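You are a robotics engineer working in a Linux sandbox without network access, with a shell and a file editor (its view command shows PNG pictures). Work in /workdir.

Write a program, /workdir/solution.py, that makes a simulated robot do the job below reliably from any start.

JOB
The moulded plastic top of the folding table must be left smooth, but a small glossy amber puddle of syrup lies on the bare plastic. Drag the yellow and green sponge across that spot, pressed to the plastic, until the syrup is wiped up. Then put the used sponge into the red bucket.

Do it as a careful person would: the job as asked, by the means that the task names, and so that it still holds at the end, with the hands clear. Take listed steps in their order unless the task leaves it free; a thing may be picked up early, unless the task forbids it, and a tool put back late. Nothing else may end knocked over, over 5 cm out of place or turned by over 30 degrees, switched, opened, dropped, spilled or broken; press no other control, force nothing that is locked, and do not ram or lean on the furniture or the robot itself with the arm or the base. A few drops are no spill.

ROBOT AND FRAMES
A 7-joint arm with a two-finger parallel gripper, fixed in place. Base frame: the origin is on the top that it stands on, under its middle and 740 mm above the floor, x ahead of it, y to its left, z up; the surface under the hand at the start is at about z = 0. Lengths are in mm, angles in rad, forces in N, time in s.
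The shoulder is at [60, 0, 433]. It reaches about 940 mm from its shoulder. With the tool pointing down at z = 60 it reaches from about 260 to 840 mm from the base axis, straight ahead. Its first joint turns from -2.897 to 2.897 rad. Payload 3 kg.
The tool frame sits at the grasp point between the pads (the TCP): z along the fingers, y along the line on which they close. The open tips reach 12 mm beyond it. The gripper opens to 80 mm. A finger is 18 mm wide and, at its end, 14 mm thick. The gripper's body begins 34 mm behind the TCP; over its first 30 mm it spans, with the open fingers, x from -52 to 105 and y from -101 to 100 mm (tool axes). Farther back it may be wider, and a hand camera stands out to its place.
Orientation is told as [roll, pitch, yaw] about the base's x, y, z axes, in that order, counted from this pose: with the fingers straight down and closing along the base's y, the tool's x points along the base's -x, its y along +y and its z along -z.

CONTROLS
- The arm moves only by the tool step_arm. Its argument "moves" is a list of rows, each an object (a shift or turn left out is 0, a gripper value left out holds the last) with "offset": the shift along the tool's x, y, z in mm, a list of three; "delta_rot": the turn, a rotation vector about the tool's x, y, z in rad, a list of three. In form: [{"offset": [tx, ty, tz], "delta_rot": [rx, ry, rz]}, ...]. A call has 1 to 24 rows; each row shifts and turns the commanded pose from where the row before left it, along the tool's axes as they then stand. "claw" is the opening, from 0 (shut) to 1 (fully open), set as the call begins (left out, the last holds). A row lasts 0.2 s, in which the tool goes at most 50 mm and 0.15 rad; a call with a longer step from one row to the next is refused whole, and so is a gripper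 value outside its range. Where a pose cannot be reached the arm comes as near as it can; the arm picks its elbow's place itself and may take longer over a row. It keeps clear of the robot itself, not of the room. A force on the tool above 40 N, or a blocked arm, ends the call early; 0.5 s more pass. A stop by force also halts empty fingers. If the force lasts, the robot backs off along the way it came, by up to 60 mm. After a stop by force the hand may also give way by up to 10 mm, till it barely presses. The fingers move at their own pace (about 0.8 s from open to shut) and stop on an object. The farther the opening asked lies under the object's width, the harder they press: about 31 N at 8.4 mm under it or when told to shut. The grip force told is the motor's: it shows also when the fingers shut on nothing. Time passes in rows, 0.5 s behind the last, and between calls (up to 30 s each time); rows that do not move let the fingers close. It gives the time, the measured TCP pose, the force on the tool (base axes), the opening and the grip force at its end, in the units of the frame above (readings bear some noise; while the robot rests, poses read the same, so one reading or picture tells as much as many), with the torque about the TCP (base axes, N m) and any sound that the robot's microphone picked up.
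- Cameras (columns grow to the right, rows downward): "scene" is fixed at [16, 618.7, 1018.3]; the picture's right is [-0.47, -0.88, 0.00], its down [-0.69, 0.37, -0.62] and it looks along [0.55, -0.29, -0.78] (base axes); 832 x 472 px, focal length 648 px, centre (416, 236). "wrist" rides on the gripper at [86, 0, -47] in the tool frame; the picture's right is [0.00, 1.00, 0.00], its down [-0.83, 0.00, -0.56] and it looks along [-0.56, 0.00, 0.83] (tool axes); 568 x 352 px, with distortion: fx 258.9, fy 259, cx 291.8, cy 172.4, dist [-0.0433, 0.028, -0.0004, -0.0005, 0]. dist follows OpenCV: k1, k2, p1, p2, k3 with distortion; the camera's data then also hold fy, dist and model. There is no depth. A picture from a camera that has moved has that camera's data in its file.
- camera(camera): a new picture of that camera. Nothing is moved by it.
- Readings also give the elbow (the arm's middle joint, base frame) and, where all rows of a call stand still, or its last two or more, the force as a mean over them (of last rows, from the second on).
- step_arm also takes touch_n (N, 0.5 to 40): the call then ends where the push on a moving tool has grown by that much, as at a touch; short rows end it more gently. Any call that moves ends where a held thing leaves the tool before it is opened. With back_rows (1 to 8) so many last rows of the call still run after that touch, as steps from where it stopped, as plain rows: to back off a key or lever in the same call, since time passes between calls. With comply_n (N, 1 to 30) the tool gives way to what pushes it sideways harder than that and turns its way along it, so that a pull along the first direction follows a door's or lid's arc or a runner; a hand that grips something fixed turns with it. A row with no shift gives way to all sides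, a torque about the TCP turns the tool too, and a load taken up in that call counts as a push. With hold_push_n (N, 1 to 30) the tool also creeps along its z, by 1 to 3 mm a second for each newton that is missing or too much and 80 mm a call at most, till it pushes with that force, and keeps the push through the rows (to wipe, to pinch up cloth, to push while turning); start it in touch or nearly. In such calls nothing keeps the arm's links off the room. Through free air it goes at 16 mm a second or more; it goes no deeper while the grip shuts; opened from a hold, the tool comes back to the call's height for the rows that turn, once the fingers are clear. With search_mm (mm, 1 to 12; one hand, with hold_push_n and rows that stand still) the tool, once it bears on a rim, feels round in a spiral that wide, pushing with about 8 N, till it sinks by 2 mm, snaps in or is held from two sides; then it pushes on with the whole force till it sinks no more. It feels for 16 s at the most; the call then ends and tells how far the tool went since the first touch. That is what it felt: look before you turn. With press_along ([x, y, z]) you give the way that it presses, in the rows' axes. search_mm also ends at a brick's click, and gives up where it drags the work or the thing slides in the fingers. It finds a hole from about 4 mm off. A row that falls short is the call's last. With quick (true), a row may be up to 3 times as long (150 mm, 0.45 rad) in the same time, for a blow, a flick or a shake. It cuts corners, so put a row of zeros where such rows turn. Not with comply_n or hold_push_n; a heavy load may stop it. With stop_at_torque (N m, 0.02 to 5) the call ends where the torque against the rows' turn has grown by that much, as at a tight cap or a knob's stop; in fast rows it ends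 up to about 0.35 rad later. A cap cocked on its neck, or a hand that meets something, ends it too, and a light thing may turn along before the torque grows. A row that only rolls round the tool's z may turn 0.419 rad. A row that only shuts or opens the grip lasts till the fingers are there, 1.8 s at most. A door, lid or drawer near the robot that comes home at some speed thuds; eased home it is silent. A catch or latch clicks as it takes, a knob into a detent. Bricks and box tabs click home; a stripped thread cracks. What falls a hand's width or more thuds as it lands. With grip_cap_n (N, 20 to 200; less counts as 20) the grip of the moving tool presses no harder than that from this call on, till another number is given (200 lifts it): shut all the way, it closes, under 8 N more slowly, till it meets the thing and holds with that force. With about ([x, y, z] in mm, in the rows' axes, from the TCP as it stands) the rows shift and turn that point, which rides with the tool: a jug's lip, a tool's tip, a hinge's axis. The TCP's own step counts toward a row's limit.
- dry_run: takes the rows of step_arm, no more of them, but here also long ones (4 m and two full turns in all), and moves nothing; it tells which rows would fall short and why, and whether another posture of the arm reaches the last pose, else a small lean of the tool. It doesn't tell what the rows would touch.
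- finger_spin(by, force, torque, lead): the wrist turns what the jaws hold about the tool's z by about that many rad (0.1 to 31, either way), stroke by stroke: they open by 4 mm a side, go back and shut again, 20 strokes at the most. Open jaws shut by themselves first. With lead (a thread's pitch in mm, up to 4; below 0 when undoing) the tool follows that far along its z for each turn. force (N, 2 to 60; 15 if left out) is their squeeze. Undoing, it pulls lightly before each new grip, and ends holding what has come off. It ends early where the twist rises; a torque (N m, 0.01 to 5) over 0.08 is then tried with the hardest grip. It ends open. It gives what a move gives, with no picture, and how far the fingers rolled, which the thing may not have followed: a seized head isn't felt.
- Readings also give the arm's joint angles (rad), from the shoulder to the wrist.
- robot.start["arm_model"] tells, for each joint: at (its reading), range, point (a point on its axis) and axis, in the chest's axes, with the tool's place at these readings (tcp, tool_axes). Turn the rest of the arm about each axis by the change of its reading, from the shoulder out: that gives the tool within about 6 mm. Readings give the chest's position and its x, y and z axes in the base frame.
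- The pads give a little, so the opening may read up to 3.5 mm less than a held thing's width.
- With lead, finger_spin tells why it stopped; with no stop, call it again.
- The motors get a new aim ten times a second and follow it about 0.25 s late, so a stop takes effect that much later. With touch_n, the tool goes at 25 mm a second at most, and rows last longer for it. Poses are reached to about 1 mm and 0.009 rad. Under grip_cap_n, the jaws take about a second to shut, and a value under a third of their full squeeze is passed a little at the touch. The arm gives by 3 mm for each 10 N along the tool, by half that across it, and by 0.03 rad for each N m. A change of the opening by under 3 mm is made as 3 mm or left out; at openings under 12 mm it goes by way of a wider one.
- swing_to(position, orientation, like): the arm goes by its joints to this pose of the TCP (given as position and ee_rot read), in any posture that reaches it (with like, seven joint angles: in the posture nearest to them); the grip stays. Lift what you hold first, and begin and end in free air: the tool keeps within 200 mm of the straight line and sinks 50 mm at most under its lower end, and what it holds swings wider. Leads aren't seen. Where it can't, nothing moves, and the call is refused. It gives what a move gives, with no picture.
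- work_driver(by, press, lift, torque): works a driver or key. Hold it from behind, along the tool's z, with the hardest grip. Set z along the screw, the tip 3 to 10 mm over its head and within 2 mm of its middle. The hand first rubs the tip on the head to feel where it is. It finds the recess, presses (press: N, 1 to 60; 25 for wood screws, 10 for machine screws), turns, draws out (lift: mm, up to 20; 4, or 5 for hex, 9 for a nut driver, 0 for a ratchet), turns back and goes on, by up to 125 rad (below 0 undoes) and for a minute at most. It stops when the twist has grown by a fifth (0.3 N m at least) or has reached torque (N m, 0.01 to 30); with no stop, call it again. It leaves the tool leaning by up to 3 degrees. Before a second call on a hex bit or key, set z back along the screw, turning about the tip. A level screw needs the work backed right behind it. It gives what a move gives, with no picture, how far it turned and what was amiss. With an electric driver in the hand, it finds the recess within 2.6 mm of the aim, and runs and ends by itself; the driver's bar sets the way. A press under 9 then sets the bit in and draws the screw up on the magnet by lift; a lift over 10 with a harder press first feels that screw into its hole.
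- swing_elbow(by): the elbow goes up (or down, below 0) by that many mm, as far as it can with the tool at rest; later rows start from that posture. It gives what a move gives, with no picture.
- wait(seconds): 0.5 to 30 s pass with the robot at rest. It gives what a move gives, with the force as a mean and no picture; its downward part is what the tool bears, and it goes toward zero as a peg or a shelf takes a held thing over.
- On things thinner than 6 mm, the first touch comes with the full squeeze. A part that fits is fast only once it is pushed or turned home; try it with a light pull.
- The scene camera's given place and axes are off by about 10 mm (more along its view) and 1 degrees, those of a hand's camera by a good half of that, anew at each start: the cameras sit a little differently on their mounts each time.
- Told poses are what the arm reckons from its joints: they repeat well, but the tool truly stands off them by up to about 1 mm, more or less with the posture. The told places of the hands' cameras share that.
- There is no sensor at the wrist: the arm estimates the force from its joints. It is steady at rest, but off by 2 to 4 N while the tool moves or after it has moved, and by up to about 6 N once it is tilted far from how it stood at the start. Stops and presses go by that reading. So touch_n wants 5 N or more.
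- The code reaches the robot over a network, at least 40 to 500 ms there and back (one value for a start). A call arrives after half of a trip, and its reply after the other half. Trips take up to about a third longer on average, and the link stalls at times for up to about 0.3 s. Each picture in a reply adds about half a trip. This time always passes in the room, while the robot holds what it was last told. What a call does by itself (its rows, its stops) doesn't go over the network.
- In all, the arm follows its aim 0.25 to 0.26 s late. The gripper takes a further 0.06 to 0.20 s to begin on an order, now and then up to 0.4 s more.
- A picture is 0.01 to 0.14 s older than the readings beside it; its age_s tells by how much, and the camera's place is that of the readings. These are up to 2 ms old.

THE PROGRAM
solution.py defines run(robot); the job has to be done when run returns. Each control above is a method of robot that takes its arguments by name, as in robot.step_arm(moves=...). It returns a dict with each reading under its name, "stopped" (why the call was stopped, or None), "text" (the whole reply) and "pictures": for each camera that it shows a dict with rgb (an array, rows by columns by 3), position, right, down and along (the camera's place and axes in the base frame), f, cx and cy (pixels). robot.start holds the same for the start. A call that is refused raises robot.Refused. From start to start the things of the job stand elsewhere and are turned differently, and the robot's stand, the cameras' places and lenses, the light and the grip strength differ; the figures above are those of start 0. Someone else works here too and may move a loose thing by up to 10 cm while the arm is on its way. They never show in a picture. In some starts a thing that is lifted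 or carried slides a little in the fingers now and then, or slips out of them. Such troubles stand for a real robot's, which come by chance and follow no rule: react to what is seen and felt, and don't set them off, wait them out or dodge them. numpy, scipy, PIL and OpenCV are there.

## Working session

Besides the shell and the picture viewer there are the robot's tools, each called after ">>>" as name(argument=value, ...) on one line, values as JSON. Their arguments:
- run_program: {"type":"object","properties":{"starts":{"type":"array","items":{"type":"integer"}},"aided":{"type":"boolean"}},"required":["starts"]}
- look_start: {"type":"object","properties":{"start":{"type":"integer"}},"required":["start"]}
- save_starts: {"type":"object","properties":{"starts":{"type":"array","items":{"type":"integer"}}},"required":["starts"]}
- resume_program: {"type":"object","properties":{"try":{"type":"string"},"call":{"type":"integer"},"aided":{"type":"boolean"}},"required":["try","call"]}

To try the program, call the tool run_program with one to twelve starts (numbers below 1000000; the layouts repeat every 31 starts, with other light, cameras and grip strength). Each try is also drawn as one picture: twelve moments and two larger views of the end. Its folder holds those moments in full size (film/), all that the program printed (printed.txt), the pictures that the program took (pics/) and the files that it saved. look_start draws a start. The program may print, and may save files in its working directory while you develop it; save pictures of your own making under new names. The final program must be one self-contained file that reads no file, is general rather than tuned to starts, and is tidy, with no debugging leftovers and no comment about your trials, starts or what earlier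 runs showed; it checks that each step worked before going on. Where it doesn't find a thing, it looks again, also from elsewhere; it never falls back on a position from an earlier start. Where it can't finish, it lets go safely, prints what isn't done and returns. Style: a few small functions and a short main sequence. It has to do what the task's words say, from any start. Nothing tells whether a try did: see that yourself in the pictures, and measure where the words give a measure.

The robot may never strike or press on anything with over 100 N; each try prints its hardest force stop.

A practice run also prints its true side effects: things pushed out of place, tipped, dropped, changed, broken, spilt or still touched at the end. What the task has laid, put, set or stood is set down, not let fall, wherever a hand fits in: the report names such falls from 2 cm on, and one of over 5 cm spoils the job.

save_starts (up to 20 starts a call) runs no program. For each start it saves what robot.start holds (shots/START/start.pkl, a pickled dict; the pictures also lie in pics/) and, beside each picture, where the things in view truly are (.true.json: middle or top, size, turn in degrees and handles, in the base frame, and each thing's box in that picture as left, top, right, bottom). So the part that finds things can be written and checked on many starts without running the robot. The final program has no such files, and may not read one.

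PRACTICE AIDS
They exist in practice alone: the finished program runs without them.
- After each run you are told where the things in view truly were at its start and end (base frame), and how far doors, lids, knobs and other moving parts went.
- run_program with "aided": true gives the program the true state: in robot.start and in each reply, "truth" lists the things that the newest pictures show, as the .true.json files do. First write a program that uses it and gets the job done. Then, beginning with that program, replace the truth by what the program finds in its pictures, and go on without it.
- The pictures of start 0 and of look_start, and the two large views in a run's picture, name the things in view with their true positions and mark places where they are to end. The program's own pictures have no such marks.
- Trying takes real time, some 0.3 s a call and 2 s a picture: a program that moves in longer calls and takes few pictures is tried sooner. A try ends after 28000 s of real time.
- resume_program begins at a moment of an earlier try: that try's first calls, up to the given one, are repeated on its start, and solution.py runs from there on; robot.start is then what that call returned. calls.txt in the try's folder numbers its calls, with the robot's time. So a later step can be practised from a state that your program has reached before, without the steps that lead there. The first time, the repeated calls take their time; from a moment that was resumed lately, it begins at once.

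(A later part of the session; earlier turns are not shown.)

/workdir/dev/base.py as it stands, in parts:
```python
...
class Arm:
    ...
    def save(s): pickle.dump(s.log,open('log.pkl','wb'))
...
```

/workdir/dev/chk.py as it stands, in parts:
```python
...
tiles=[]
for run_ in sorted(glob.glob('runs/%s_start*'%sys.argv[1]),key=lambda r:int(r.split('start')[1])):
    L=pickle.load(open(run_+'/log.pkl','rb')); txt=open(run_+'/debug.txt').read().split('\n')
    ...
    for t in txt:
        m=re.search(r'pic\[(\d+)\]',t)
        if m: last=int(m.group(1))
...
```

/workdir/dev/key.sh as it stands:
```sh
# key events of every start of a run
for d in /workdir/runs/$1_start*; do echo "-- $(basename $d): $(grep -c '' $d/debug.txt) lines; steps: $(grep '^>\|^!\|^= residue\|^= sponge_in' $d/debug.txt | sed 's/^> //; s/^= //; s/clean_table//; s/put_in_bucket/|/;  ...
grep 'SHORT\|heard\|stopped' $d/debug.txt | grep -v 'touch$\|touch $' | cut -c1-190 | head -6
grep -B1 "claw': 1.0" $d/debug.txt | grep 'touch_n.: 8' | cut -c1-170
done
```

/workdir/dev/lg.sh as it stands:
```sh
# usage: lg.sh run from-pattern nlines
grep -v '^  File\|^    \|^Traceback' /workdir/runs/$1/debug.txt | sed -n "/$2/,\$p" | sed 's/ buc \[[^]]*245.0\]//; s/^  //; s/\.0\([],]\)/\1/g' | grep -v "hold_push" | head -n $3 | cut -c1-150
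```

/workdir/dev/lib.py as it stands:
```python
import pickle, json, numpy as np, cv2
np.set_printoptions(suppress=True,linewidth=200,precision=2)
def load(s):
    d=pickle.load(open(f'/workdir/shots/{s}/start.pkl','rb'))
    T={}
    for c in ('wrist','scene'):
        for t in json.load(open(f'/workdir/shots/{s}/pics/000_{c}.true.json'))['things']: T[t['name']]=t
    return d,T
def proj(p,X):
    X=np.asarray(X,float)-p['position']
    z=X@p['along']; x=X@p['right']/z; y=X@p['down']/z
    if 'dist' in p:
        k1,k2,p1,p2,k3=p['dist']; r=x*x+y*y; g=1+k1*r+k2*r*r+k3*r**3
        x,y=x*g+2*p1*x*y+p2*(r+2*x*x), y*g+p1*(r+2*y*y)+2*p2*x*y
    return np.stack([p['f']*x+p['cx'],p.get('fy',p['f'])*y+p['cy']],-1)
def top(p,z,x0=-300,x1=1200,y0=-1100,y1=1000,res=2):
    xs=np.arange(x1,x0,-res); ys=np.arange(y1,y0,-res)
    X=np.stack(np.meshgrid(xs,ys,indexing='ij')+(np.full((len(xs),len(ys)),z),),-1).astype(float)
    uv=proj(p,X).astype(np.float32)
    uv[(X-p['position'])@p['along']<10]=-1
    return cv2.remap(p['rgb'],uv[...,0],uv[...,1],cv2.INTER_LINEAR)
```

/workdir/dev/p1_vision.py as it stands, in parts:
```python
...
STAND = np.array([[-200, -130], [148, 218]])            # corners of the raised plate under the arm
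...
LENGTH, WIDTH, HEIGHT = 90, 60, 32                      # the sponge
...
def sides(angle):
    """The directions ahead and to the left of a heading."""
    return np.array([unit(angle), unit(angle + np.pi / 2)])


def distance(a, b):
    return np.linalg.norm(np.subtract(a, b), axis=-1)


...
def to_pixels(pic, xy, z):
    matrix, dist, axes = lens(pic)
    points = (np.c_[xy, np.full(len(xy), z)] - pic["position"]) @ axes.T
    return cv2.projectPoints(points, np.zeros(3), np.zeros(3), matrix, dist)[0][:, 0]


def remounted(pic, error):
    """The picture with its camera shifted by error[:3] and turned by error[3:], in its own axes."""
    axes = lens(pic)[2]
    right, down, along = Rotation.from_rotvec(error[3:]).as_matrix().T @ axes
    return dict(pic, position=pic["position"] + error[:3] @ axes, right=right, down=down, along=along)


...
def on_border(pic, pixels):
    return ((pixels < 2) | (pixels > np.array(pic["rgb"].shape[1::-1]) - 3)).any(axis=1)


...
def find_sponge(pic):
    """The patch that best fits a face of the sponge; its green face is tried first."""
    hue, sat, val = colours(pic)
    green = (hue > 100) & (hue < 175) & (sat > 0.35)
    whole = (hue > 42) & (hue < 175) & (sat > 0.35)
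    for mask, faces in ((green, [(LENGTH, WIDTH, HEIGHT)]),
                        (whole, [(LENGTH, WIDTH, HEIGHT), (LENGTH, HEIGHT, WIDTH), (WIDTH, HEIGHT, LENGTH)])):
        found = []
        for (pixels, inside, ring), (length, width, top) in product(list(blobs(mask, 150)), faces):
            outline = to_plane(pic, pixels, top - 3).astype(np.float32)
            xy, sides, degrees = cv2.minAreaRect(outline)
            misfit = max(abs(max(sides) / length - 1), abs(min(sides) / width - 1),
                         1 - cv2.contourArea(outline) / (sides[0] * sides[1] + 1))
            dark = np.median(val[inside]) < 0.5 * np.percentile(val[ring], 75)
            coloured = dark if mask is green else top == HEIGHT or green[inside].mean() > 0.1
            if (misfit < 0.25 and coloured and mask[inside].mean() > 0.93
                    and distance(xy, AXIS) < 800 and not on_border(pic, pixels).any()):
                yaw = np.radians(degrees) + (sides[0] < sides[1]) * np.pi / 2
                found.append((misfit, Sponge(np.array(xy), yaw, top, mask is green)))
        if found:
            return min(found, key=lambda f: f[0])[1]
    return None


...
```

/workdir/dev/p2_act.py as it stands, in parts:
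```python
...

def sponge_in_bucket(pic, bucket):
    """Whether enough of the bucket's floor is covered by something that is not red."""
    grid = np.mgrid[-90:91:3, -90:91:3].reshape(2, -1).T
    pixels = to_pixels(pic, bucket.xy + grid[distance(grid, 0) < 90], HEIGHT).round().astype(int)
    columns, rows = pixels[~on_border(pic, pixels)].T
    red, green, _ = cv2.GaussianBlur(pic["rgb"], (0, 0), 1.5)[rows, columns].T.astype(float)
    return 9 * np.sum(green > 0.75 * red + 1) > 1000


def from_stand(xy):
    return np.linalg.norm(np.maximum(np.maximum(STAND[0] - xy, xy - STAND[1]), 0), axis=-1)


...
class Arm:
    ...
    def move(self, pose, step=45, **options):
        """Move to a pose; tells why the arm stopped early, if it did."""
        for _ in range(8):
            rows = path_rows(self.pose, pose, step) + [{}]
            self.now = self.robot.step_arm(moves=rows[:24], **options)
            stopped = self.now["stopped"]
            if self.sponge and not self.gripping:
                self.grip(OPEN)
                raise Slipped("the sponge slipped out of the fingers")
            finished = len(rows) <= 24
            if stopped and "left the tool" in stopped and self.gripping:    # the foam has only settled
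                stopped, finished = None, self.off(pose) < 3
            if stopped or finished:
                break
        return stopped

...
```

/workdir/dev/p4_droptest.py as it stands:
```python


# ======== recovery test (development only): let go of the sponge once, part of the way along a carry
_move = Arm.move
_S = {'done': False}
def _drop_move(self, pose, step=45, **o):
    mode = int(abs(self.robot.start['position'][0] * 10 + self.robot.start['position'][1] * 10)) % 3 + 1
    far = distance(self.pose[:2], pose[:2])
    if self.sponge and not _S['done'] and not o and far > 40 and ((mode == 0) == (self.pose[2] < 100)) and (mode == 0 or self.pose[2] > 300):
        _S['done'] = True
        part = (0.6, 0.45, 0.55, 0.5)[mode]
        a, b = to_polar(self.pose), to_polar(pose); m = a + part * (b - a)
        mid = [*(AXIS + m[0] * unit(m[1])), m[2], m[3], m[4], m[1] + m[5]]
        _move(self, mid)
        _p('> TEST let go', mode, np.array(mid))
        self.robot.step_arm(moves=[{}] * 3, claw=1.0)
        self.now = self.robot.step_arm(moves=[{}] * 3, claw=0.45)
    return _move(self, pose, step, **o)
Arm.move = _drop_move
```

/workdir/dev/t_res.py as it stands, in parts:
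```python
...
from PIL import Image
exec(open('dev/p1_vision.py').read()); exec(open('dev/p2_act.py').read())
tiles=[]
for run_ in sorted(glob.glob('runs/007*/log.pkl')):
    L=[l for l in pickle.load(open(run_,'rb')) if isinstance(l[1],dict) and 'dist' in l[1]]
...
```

```bash
cd /workdir && sh dev/key.sh 022 | grep '^--' | sed 's/TEST let go . \[[^]]*\]/DROP/; s/the sponge slipped out of the fingers//' | cut -c1-400
cat > dev/t_inb.py <<'EOF'
import sys,pickle,re,numpy as np,cv2,glob
exec(open('dev/p1_vision.py').read()); exec(open('dev/p2_act.py').read())
from PIL import Image
tiles=[]
for run_ in sorted(glob.glob('runs/%s_start*'%sys.argv[1]),key=lambda r:int(r.split('start')[1])):
    L=pickle.load(open(run_+'/log.pkl','rb')); txt=open(run_+'/debug.txt').read().split('\n')
    res=[]
    for t in txt:
        m=re.search(r'pic\[(\d+)\]',t)
        if m: last=int(m.group(1))
        if t.startswith('= sponge_in_bucket'): res.append((last,t.split()[-1]))
    k,r=res[-1]
    im=L[k][1]['rgb'][20:300,140:440].copy(); cv2.putText(im,run_.split('start')[1]+' '+r,(3,18),0,0.6,(255,255,0),2); tiles.append(im)
while len(tiles)%5: tiles.append(tiles[0]*0)
Image.fromarray(np.vstack([np.hstack(tiles[k:k+5]) for k in range(0,len(tiles),5)])).save('pics/inb.png')
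EOF
python3 dev/t_inb.py 022; grep -n "find_sponge (\|pull_clear\|sponge_in" runs/022_start10/debug.txt | cut -c1-110 | tail -42
```

```text
-- 022_start10: 533 lines; steps:  take wipe lay residue 0 | slide take lower_into DROP ! lower_into  sponge_in False slide take lay slide take lower_into sponge_in False slide take ! take the sponge could not be gripped ! | the sponge could not be gripped let_go | slide 
-- 022_start11: 334 lines; steps:  take wipe lay residue 0 | slide take lower_into DROP ! lower_into  sponge_in False slide take lay slide take lower_into sponge_in False ! | the sponge was not found let_go | slide 
-- 022_start13: 201 lines; steps:  take pull_clear wipe lay residue 0 | slide take lower_into DROP ! lower_into  sponge_in False slide take lower_into sponge_in True | slide 
-- 022_start14: 231 lines; steps:  take wipe lay residue 0 | slide take lower_into DROP ! lower_into  sponge_in False slide take lay slide take lower_into sponge_in True | slide 
-- 022_start18: 222 lines; steps:  take wipe lay residue 0 | slide take lower_into DROP ! lower_into  sponge_in False slide take lay slide take lower_into sponge_in True | slide 
-- 022_start2: 275 lines; steps:  take wipe lay residue 0 | slide take lower_into DROP ! lower_into  sponge_in False slide take lay slide take lower_into sponge_in False ! | the sponge was not found let_go | slide 
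-- 022_start20: 246 lines; steps:  take wipe lay residue 0 | slide take lower_into DROP ! lower_into  sponge_in False slide take lay slide take lower_into sponge_in True | slide 
-- 022_start23: 225 lines; steps:  take wipe lay residue 0 | slide take lower_into DROP ! lower_into  sponge_in False slide take lay slide take lower_into sponge_in True | slide 
-- 022_start27: 271 lines; steps:  take wipe lay residue 0 | slide take lower_into DROP ! lower_into  sponge_in False slide take lay slide take lower_into sponge_in False ! | the sponge was not found let_go | slide 
-- 022_start7: 282 lines; steps:  take wipe lay residue 0 | slide take lower_into DROP ! lower_into  sponge_in False slide take lay slide take lower_into sponge_in False ! | the sponge was not found let_go | slide 
5:= find_sponge (array([247.1, 327.1]), 3.06, 32, True)
30:= find_sponge (array([244.2, 327.8]), 3.09, 32, True)
36:= find_sponge (array([243.3, 327.1]), 3.09, 32, True)
40:= find_sponge (array([241.6, 329.7]), 3.1, 32, True)
80:= find_sponge (array([295.1, 276.3]), 0.92, 32, True)
102:= find_sponge (array([295. , 276.4]), 0.92, 32, True)
108:= find_sponge (array([292.9, 275.3]), 0.92, 32, True)
127:= sponge_in_bucket False
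144:= find_sponge (array([372.5, 368.9]), 2.94, 32, False)
147:= find_sponge (array([372. , 372.2]), 2.94, 32, False)
165:= find_sponge (array([371.3, 371.5]), 2.93, 32, False)
169:= find_sponge (array([367.6, 374. ]), 2.93, 32, False)
197:= find_sponge (array([296.1, 277.8]), 0.92, 32, False)
201:= find_sponge (array([291.8, 272.6]), 0.93, 32, False)
223:= sponge_in_bucket False
264:= find_sponge (array([ 107.8, -290.8]), 1.89, 32, False)
268:= find_sponge (array([ 111.6, -287.8]), 1.9, 32, False)
319:= find_sponge (array([ 107.7, -290.7]), 1.9, 32, False)
323:= find_sponge (array([ 111.3, -287.6]), 1.89, 32, False)
372:= find_sponge (array([ 108.3, -290.1]), 1.9, 32, False)
375:= find_sponge (array([ 111.6, -287.3]), 1.9, 32, False)
383:= find_sponge (array([ 111.9, -287.4]), 1.9, 32, False)
432:= find_sponge (array([ 107.9, -290.5]), 1.9, 32, False)
435:= find_sponge (array([ 111.5, -287.7]), 1.9, 32, False)
444:= find_sponge (array([ 111.8, -287.6]), 1.9, 32, False)
493:= find_sponge (array([ 108. , -290.6]), 1.9, 32, False)
496:= find_sponge (array([ 111.5, -287.8]), 1.89, 32, False)
505:= find_sponge (array([ 111.5, -287.7]), 1.9, 32, False)
```

View /workdir/pics/inb.png

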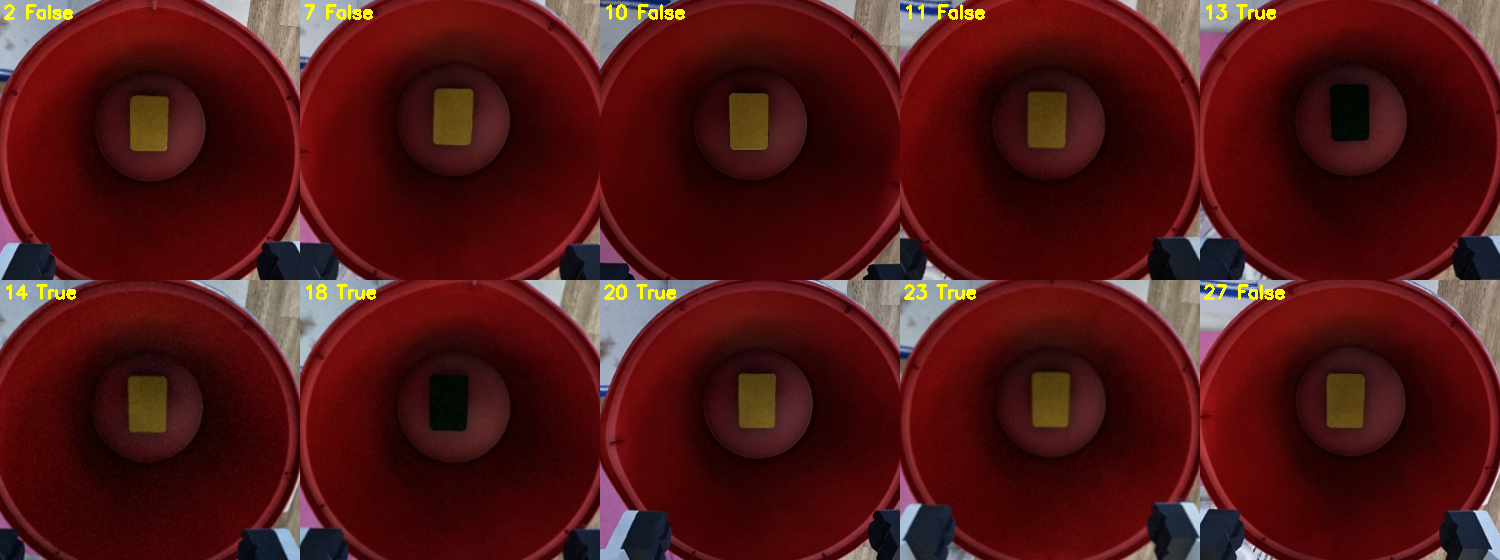

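```bash
cd /workdir && sed -n '260,275p' runs/022_start10/debug.txt | cut -c1-120; grep -c "touch_n" runs/022_start10/debug.txt; sed -n '260,520p' runs/022_start10/debug.txt | awk '/#/{print}' | grep -o '\[ *[-0-9]* *[-0-9]* *[0-9]*\] \[' | awk '{print $(NF-1)}' | sort -n | head -3; python3 - <<'EOF'
import sys,pickle,re,numpy as np,cv2,glob
exec(open('dev/p1_vision.py').read()); exec(open('dev/p2_act.py').read())
from PIL import Image
txt=open('runs/022_start10/debug.txt').read().split('\n'); L=pickle.load(open('runs/022_start10/log.pkl','rb'))
ks=[int(re.search(r'pic\[(\d+)\]',[t for t in txt[:n] if 'pic[' in t][-1])[1]) for n in (264,268)]
Image.fromarray(np.hstack([L[k][1]['rgb'] for k in ks])).save('pics/false.png')
for run_ in sorted(glob.glob('runs/01[5-9]_start*')+glob.glob('runs/02*_start*')):
    L=pickle.load(open(run_+'/log.pkl','rb')); txt=open(run_+'/debug.txt').read().split('\n')
    ms=[l[1] for l in L if l[0]=='mount' and l[1] is not None]
    out=[]
    for t in txt:
        m=re.search(r'pic\[(\d+)\]',t)
        if m: last=int(m.group(1))
        if t.startswith('= find_bucket ['): b=np.array(t[15:-1].split(),float)
        if t.startswith('= sponge_in_bucket'):
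            pic=remounted(L[last][1],ms[-1])
            grid = np.mgrid[-90:91:3, -90:91:3].reshape(2, -1).T
            pixels = to_pixels(pic, b + grid[distance(grid, 0) < 90], HEIGHT).round().astype(int)
            columns, rows = pixels[~on_border(pic, pixels)].T
            red, green, blue = cv2.GaussianBlur(pic["rgb"], (0, 0), 1.5)[rows, columns].T.astype(float)
            out.append('%s old %d new %d'%(t.split()[-1][0],9*np.sum(green > 0.75 * red + 1),9*np.sum((green > 0.75 * red + 1)|(green-blue > 0.25*red+3))))
    if out and ('022' in run_ or '021' in run_ or int(out[-1].split()[-1])<4500): print(run_[5:],out)
EOF
```

```text
  #190 t291 0r {'by': 300} [  49 -381  481] [0.0, 0.25, -1.6] F [ 2 -1  0] g80/0 q [-0.5  2.3 -0.2  0.2] e747  
  #191 pic[52] s buc [490.0, 489.0, 133.0] y43.0 t0
  #192 pic[53] w buc [490.0, 489.0, 133.0] y43.0 t0
= find_sponge None
= find_sponge (array([ 107.8, -290.8]), 1.89, 32, False)
  #193 t292 0r {'by': 300} [  49 -381  481] [0.0, 0.25, -1.6] F [1 0 0] g80/0 q [-0.4  2.3 -0.1  0.1] e753  
  #194 t294 6r  [ 115 -335  310] [0.0, 0.35, -1.41] F [1 0 1] g80/0 q [-0.4  2.6 -0.1  0.1] e757  
  #195 pic[54] w buc [490.0, 489.0, 133.0] y43.0 t0
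= find_sponge (array([ 111.6, -287.8]), 1.9, 32, False)
> slide_bucket
  #196 t300 24r  [520 396 432] [-0.0, 0.02, 0.71] F [0 0 2] g80/0 q [ 0.7  1.8 -0.2  0.1] e724  
  #197 t302 3r  [473 470 441] [0.01, 0.0, 0.85] F [1 0 1] g80/0 q [ 0.7  1.7 -0.2  0.1] e717  
  #198 t303 0r {'by': 300} [473 470 441] [0.01, 0.0, 0.85] F [1 0 0] g80/0 q [ 0.1  1.7 -0.   0. ] e722  
  #199 pic[55] w spo [483.0, 478.0, 20.0] buc [490.0, 489.0, 133.0] y43.0 t0 buc [490.0, 489.0, 245.0]
= find_bucket [489.1 488.1]
> take_sponge
17
82]
82]
82]
016_start53 ['T old 4464 new 4464']
021_start0 ['F old 0 new 0', 'T old 5238 new 5238']
021_start1 ['T old 4860 new 4860']
021_start11 ['F old 0 new 0', 'T old 4995 new 4995']
021_start12 ['F old 0 new 0', 'T old 5148 new 5148']
021_start2 ['F old 0 new 0']
021_start22 ['T old 4869 new 4869']
021_start25 ['T old 5337 new 5337']
021_start4 ['F old 0 new 0', 'T old 5103 new 5121']
021_start5 ['T old 5220 new 5238']
021_start6 ['F old 0 new 0', 'T old 4968 new 4968']
021_start7 ['F old 0 new 0']
021_start9 ['F old 0 new 0', 'T old 5013 new 5031']
022_start10 ['F old 0 new 0', 'F old 0 new 6363']
022_start11 ['F old 0 new 0', 'F old 0 new 6201']
022_start13 ['F old 0 new 0', 'T old 4950 new 4950']
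022_start14 ['F old 0 new 0', 'T old 3690 new 6489']
022_start18 ['F old 0 new 0', 'T old 5193 new 5193']
022_start2 ['F old 0 new 0', 'F old 252 new 6372']
022_start20 ['F old 0 new 0', 'T old 4023 new 6147']
022_start23 ['F old 0 new 0', 'T old 1953 new 6435']
022_start27 ['F old 0 new 0', 'F old 0 new 6165']
022_start7 ['F old 0 new 0', 'F old 405 new 6318']
```

View /workdir/pics/false.png

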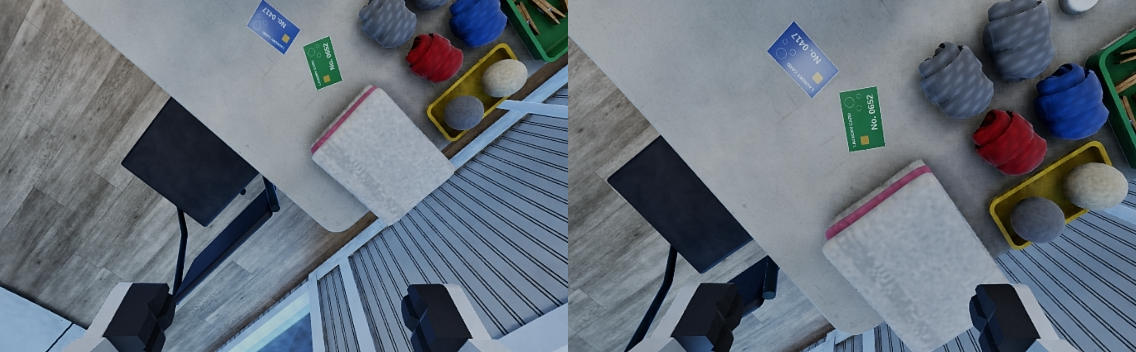

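```bash
cd /workdir && cp dev/p1_vision.py /tmp/p1_old.py && python3 - <<'EOF'
p='dev/p2_act.py'
s=open(p).read()
a=s.index('def sponge_in_bucket'); b=s.index('def from_stand')
s=s[:a]+'''def sponge_in_bucket(pic, bucket):
    """Whether enough of the bucket's floor is covered by something green or yellow."""
    grid = np.mgrid[-90:91:3, -90:91:3].reshape(2, -1).T
    pixels = to_pixels(pic, bucket.xy + grid[distance(grid, 0) < 90], HEIGHT).round().astype(int)
    columns, rows = pixels[~on_border(pic, pixels)].T
    red, green, blue = cv2.GaussianBlur(pic["rgb"], (0, 0), 1.5)[rows, columns].T.astype(float)
    return 9 * np.sum((green > 0.75 * red + 1) | (green - blue > 0.25 * red + 3)) > 1000


'''+s[b:]
open(p,'w').write(s)
p='dev/p1_vision.py'
s=open(p).read()
s=s.replace('''            coloured = dark if mask is green else top == HEIGHT or green[inside].mean() > 0.1
''','''            coloured = dark if mask is green else 0.1 * (top > HEIGHT) <= green[inside].mean() < 0.5
''')
s=s.replace('''            xy, sides, degrees = cv2.minAreaRect(outline)
            misfit = max(abs(max(sides) / length - 1), abs(min(sides) / width - 1),
                         1 - cv2.contourArea(outline) / (sides[0] * sides[1] + 1))
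''','''            xy, size, degrees = cv2.minAreaRect(outline)
            misfit = max(abs(max(size) / length - 1), abs(min(size) / width - 1),
                         1 - cv2.contourArea(outline) / (size[0] * size[1] + 1))
''').replace("(sides[0] < sides[1])","(size[0] < size[1])")
open(p,'w').write(s)
EOF
cat > dev/t_spo.py <<'EOF'
"""find_sponge against the truth, over all logged pictures: false finds and close-range misses"""
import sys,pickle,glob,numpy as np,cv2
from multiprocessing import Pool
np.set_printoptions(suppress=True,precision=0,linewidth=200)
exec(open('/workdir/dev/p1_vision.py').read())
def job(run_):
    cv2.setNumThreads(1); out=[]; n=0
    L=pickle.load(open(run_,'rb')); ms=[l[1] for l in L if l[0]=='mount' and l[1] is not None]
    for k,l in enumerate(L):
        if l[0]=='mount' or l[2] is None: continue
        pic=remounted(l[1],ms[-1]) if ms and 'dist' in l[1] else l[1]
        T={t['name']:t for t in l[2]}; s=find_sponge(pic); t=T.get('sponge'); n+=1
        if s and (not t or distance(s.xy,t['centre'][:2])>(25 if 'dist' in pic else 75)): out.append(('FALSE',k,s.xy,s.top,s.green_up,t and t['centre']))
        if not s and t and 'dist' in pic and t['centre'][2]<50 and distance(t['centre'][:2],pic['position'][:2])<110 and pic['position'][2]<400 and not ('bucket' in T and distance(T['bucket']['centre'][:2],t['centre'][:2])<100): out.append(('miss',k,t['centre']))
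    return run_,n,out
if __name__=='__main__':
    with Pool(2) as P:
        N=0
        for r,n,o in P.imap(job,[d for a in sys.argv[1:] for d in sorted(glob.glob('runs/%s_start*/log.pkl'%a))]):
            N+=n
            if o: print(r[5:-8],o)
        print(N,'pictures')
EOF
time python3 dev/t_spo.py '01[0-9]' '02[12]'
```

```text
010_start27 [('miss', 11, [272.0, -21.0, 16.0]), ('miss', 13, [272.0, -21.0, 16.0]), ('miss', 15, [272.0, -21.0, 16.0]), ('miss', 17, [272.0, -21.0, 16.0]), ('miss', 19, [272.0, -21.0, 16.0]), ('miss', 21, [272.0, -21.0, 16.0])]
010_start3 [('miss', 9, [175.0, 260.0, 16.0])]
010_start6 [('miss', 5, [284.0, 112.0, 16.0])]
012_start11 [('miss', 2, [360.0, 82.0, 16.0])]
015_start12 [('miss', 9, [484.0, 92.0, 16.0])]
016_start18 [('miss', 0, [310.0, 424.0, 16.0]), ('miss', 1, [310.0, 424.0, 16.0]), ('miss', 7, [310.0, 424.0, 16.0])]
017_start24 [('miss', 2, [284.0, 322.0, 16.0])]
019_start127 [('miss', 2, [175.0, 260.0, 16.0])]
019_start65 [('miss', 2, [175.0, 260.0, 16.0])]
021_start2 [('miss', 20, [464.0, 335.0, 16.0]), ('miss', 22, [464.0, 335.0, 16.0])]
021_start5 [('miss', 12, [452.0, 320.0, 16.0]), ('miss', 14, [452.0, 320.0, 16.0])]
021_start6 [('miss', 5, [284.0, 112.0, 16.0])]
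022_start10 [('miss', 20, [371.0, 372.0, 16.0]), ('miss', 22, [371.0, 372.0, 16.0])]
022_start11 [('miss', 2, [360.0, 82.0, 16.0])]
022_start18 [('miss', 0, [310.0, 424.0, 16.0]), ('miss', 1, [310.0, 424.0, 16.0]), ('miss', 7, [310.0, 424.0, 16.0])]
022_start27 [('miss', 20, [558.0, 67.0, 16.0]), ('miss', 22, [558.0, 67.0, 16.0])]
022_start7 [('miss', 22, [556.0, 7.0, 16.0]), ('miss', 24, [556.0, 7.0, 16.0])]
2137 pictures
real	0m9.609s
user	0m11.317s
sys	0m6.331s
```

```bash
cd /workdir && sh dev/lg.sh 021_start5 TEST 26 | cut -c1-110; python3 - <<'EOF'
import pickle,numpy as np
from PIL import Image
L=pickle.load(open('runs/021_start5/log.pkl','rb')); M=pickle.load(open('runs/016_start18/log.pkl','rb'))
Image.fromarray(np.hstack([L[12][1]['rgb'],M[7][1]['rgb']])).save('pics/miss.png')
EOF
```

```text
> TEST let go 0 [453.8 321.9  48.    0.    0.    0.8]
#32 t50 3r {'claw': 1.0} [454 321  48] [0, 0, 0.83] F [0 0 1] g80/0 q [ 0.2  2.2 -0.5  0.2] e613  
#33 t51 3r {'claw': 0.45} [454 321  48] [0, 0, 0.83] F [0 0 1] g36/0 q [ 0.2  2.2 -0.5  0.2] e613  
#34 t53 5r  [548 378  48] [0, 0, 0.84] F [0 0 1] g36/0 q [ 0.2  1.8 -0.4  0.1] e565  
#35 t55 3r {'claw': 1.0} [548 378  48] [0, 0, 0.84] F [2 0 0] g80/0 q [ 0.2  1.8 -0.4  0.1] e565  
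! wipe the sponge slipped out of the fingers
> take_sponge
#36 t57 7r  [548 378 310] [0, 0, 0.84] F [1 0 0] g80/0 q [ 0.4  1.9 -0.2 -0. ] e699  
#37 t59 6r  [570 395 310] [-0, 0.35, 0.66] F [-1  0  0] g80/0 q [ 0.4  1.4 -0.2  0.1] e632  
#38 pic[12] w spo [452, 320, 16] buc [697, 647, 133] y135.0 t0
= find_sponge None
#39 pic[13] s spo [452, 320, 16] buc [697, 647, 133] y135.0 t0
#40 pic[14] w spo [452, 320, 16] buc [697, 647, 133] y135.0 t0
= find_sponge (array([423. , 314.6]), 0.82, 32, True)
= find_sponge None
#41 t62 4r  [457 343 310] [-0, 0.35, 0.71] F [ 1 -1  0] g80/0 q [ 0.4  2.  -0.1  0.1] e712  
#42 pic[15] w spo [452, 320, 16] buc [697, 647, 133] y135.0 t0
= find_sponge (array([451.3, 317.8]), 0.83, 32, True)
#43 t64 4r  [452 319 310] [0, 0.2, 0.83] F [0 1 0] g80/0 q [ 0.4  2.2 -0.1 -0.1] e735  
#44 t66 7r  [450 317  82] [-0, 0.2, 0.83] F [0 0 1] g80/0 q [ 0.3  2.2 -0.4  0.2] e631  
#45 pic[16] w spo [452, 320, 16] buc [697, 647, 133] y135.0 t0
= find_sponge (array([450.5, 318.7]), 0.83, 32, True)
#46 t68 3r  [451 318  52] [0, -0, 0.83] F [1 0 1] g80/0 q [ 0.2  2.2 -0.5  0.2] e616  
#47 t70 8r {'touch_n': 6} [451 318  27] [-0, 0, 0.83] F [ 1 -1  1] g80/0 q [ 0.1  2.2 -0.6  0.3] e598  
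#48 t72 3r {'claw': 0.45} [452 318  28] [-0, 0, 0.83] F [0 0 2] g38/7 q [ 0.1  2.2 -0.6  0.3] e598  
#49 t74 3r  [450 318  48] [0, 0, 0.83] F [ 0 -1  0] g38/7 q [ 0.2  2.2 -0.5  0.2] e614  
```

View /workdir/pics/miss.png

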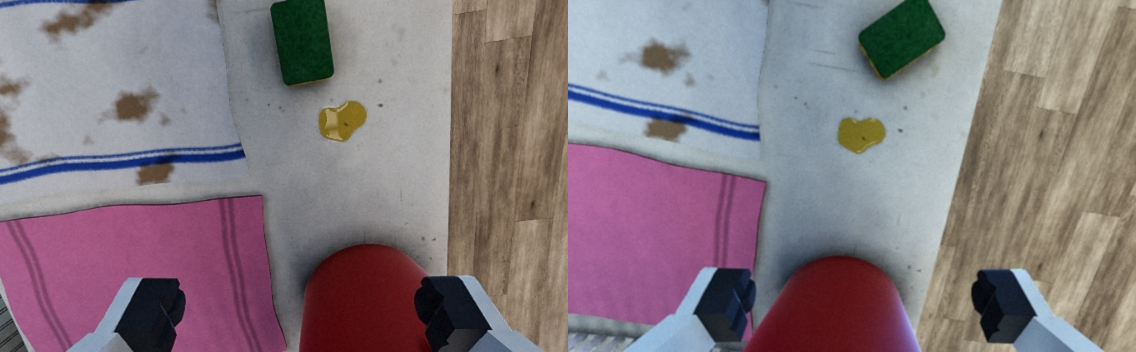

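```bash
cd /workdir && grep -l "find_sponge (.*, [69]0, False" runs/02[12]*/debug.txt; cat dev/p1_vision.py dev/p2_act.py dev/p3_debug.py dev/p4_droptest.py > solution.py
```

```text
(no output)
```

>>> run_program(starts=[2,7,10,11,27,15,17,29,30,8], aided=true)

```text
start 2: the program ran to its end; ended at 279 s after 171 calls; force stops 0; side effects: none; picture: runs/023_start2/film.png
truly, at the start (base frame, mm): sponge middle [354.0, 255.0, 16.0]; bucket middle [626.0, 647.0, 133.0], turned 135.0 degrees
truly, at the end (base frame, mm): sponge middle [617.0, 635.0, 20.0]; bucket middle [626.0, 648.0, 133.0], turned 138.0 degrees; bucket handle middle [715.0, 746.0, 238.0], turned to 93.0 degrees (shut 93.0, open -93.0)
truly, parts that move: bucket handle turns from 93 (shut) to -93 (open) degrees: 93 at the start, 93 to 93 on the way, 93 at the end

start 7: the program ran to its end; ended at 309 s after 173 calls; force stops 0; side effects: none; picture: runs/023_start7/film.png
truly, at the start (base frame, mm): sponge middle [379.0, 84.0, 16.0]; bucket middle [936.0, 40.0, 133.0], turned 179.0 degrees
truly, at the end (base frame, mm): sponge middle [919.0, 36.0, 20.0]; bucket middle [931.0, 37.0, 133.0], turned 177.0 degrees; bucket handle middle [939.0, 169.0, 238.0], turned to 93.0 degrees (shut 93.0, open -93.0)
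truly, parts that move: bucket handle turns from 93 (shut) to -93 (open) degrees: 93 at the start, 93 to 93 on the way, 93 at the end

start 10: the program ran to its end; ended at 291 s after 180 calls; force stops 0; side effects: none; picture: runs/023_start10/film.png
truly, at the start (base frame, mm): sponge middle [243.0, 328.0, 16.0]; bucket middle [648.0, 699.0, 133.0], turned 45.0 degrees; detergent bottle cap middle [523.0, 28.0, 174.0], turned -135.0 degrees; softener bottle cap middle [594.0, -42.0, 174.0], turned -135.0 degrees
truly, at the end (base frame, mm): sponge middle [636.0, 681.0, 20.0]; bucket middle [642.0, 691.0, 133.0], turned 43.0 degrees; bucket handle middle [733.0, 595.0, 238.0], turned to 93.0 degrees (shut 93.0, open -93.0)
truly, parts that move: bucket handle turns from 93 (shut) to -93 (open) degrees: 93 at the start, 93 to 93 on the way, 93 at the end

start 11: the program ran to its end; ended at 277 s after 169 calls; force stops 0; side effects: none; picture: runs/023_start11/film.png
truly, at the start (base frame, mm): sponge middle [360.0, 82.0, 16.0]; bucket middle [844.0, 31.0, 133.0], turned 86.0 degrees
truly, at the end (base frame, mm): sponge middle [830.0, 26.0, 20.0]; bucket middle [844.0, 30.0, 133.0], turned 95.0 degrees; bucket handle middle [977.0, 42.0, 238.0], turned to 93.0 degrees (shut 93.0, open -93.0)
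truly, parts that move: bucket handle turns from 93 (shut) to -93 (open) degrees: 93 at the start, 93 to 93 on the way, 93 at the end

start 27: the program ran to its end; ended at 286 s after 170 calls; force stops 0; side effects: none; picture: runs/023_start27/film.png
truly, at the start (base frame, mm): sponge middle [272.0, -21.0, 16.0]; bucket middle [945.0, 26.0, 133.0], turned -179.0 degrees
truly, at the end (base frame, mm): sponge middle [929.0, 17.0, 20.0]; bucket middle [941.0, 24.0, 133.0], turned 174.0 degrees; bucket handle middle [956.0, 156.0, 238.0], turned to 93.0 degrees (shut 93.0, open -93.0)
truly, parts that move: bucket handle turns from 93 (shut) to -93 (open) degrees: 93 at the start, 93 to 93 on the way, 93 at the end

start 15: the program ran to its end; ended at 322 s after 176 calls; force stops 0; side effects: none; picture: runs/023_start15/film.png
truly, at the start (base frame, mm): sponge middle [317.0, 218.0, 16.0]; bucket middle [697.0, 647.0, 133.0], turned 135.0 degrees
truly, at the end (base frame, mm): sponge middle [686.0, 636.0, 20.0]; bucket middle [695.0, 646.0, 133.0], turned 138.0 degrees; bucket handle middle [784.0, 744.0, 238.0], turned to 93.0 degrees (shut 93.0, open -93.0)
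truly, parts that move: bucket handle turns from 93 (shut) to -93 (open) degrees: 93 at the start, 93 to 93 on the way, 93 at the end

start 17: the program ran to its end; ended at 303 s after 165 calls; force stops 0; side effects: none; picture: runs/023_start17/film.png
truly, at the start (base frame, mm): sponge middle [491.0, -10.0, 16.0]; bucket middle [969.0, 77.0, 133.0], turned 89.0 degrees
truly, at the end (base frame, mm): sponge middle [953.0, 74.0, 20.0]; bucket middle [967.0, 77.0, 133.0], turned 95.0 degrees; bucket handle middle [1100.0, 88.0, 238.0], turned to 93.0 degrees (shut 93.0, open -93.0)
truly, parts that move: bucket handle turns from 93 (shut) to -93 (open) degrees: 93 at the start, 93 to 93 on the way, 93 at the end

start 29: the program ran to its end; ended at 193 s after 127 calls; force stops 0; side effects: sponge on the floor; picture: runs/023_start29/film.png
truly, at the start (base frame, mm): sponge middle [369.0, 15.0, 16.0]; bucket middle [958.0, 59.0, 133.0], turned 89.0 degrees
truly, at the end (base frame, mm): bucket middle [958.0, 45.0, 133.0], turned 80.0 degrees; bucket handle middle [1089.0, 23.0, 238.0], turned to 93.0 degrees (shut 93.0, open -93.0)
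truly, parts that move: bucket handle turns from 93 (shut) to -93 (open) degrees: 93 at the start, 93 to 93 on the way, 93 at the end
Not done: putting the sponge into the bucket (the sponge was not found).

start 30: the program ran to its end; ended at 289 s after 192 calls; force stops 0; side effects: none; picture: runs/023_start30/film.png
truly, at the start (base frame, mm): sponge middle [327.0, 213.0, 16.0]; bucket middle [503.0, 559.0, 133.0], turned -140.0 degrees; detergent bottle cap middle [382.0, -113.0, 174.0], turned -135.0 degrees; softener bottle cap middle [453.0, -184.0, 174.0], turned -135.0 degrees
truly, at the end (base frame, mm): sponge middle [494.0, 548.0, 20.0]; bucket middle [503.0, 558.0, 133.0], turned -136.0 degrees; bucket handle middle [411.0, 653.0, 238.0], turned to 93.0 degrees (shut 93.0, open -93.0)
truly, parts that move: bucket handle turns from 93 (shut) to -93 (open) degrees: 93 at the start, 93 to 93 on the way, 93 at the end

start 8: the program ran to its end; ended at 313 s after 188 calls; force stops 0; side effects: none; picture: runs/023_start8/film.png
truly, at the start (base frame, mm): sponge middle [181.0, -192.0, 16.0]; bucket middle [677.0, -675.0, 133.0], turned 51.0 degrees
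truly, at the end (base frame, mm): sponge middle [655.0, -659.0, 20.0]; bucket middle [669.0, -671.0, 133.0], turned 52.0 degrees; bucket handle middle [774.0, -752.0, 238.0], turned to 93.0 degrees (shut 93.0, open -93.0)
truly, parts that move: bucket handle turns from 93 (shut) to -93 (open) degrees: 93 at the start, 93 to 93 on the way, 93 at the end
```

```bash
cd /workdir && python3 - <<'EOF'
import sys; sys.path.insert(0,'dev')
from lib import *
exec(open('dev/p1_vision.py').read())
from PIL import Image
tiles=[]
for s in range(31):
    d,T=load(s); p=d['pictures']['scene']
    im=top(p,100,-300,350,-300,380,3).copy()
    (x0,y0),(x1,y1)=STAND
    cv2.rectangle(im,(int((380-y1)/3),int((350-x1)/3)),(int((380-y0)/3),int((350-x0)/3)),(255,255,0),1)
    cv2.putText(im,str(s),(3,14),0,0.5,(255,0,0),2); tiles.append(im)
while len(tiles)%7: tiles.append(tiles[0]*0)
Image.fromarray(np.vstack([np.hstack(tiles[k:k+7]) for k in range(0,len(tiles),7)])).save('pics/stand.png')
EOF
```

```text
(no output)
```

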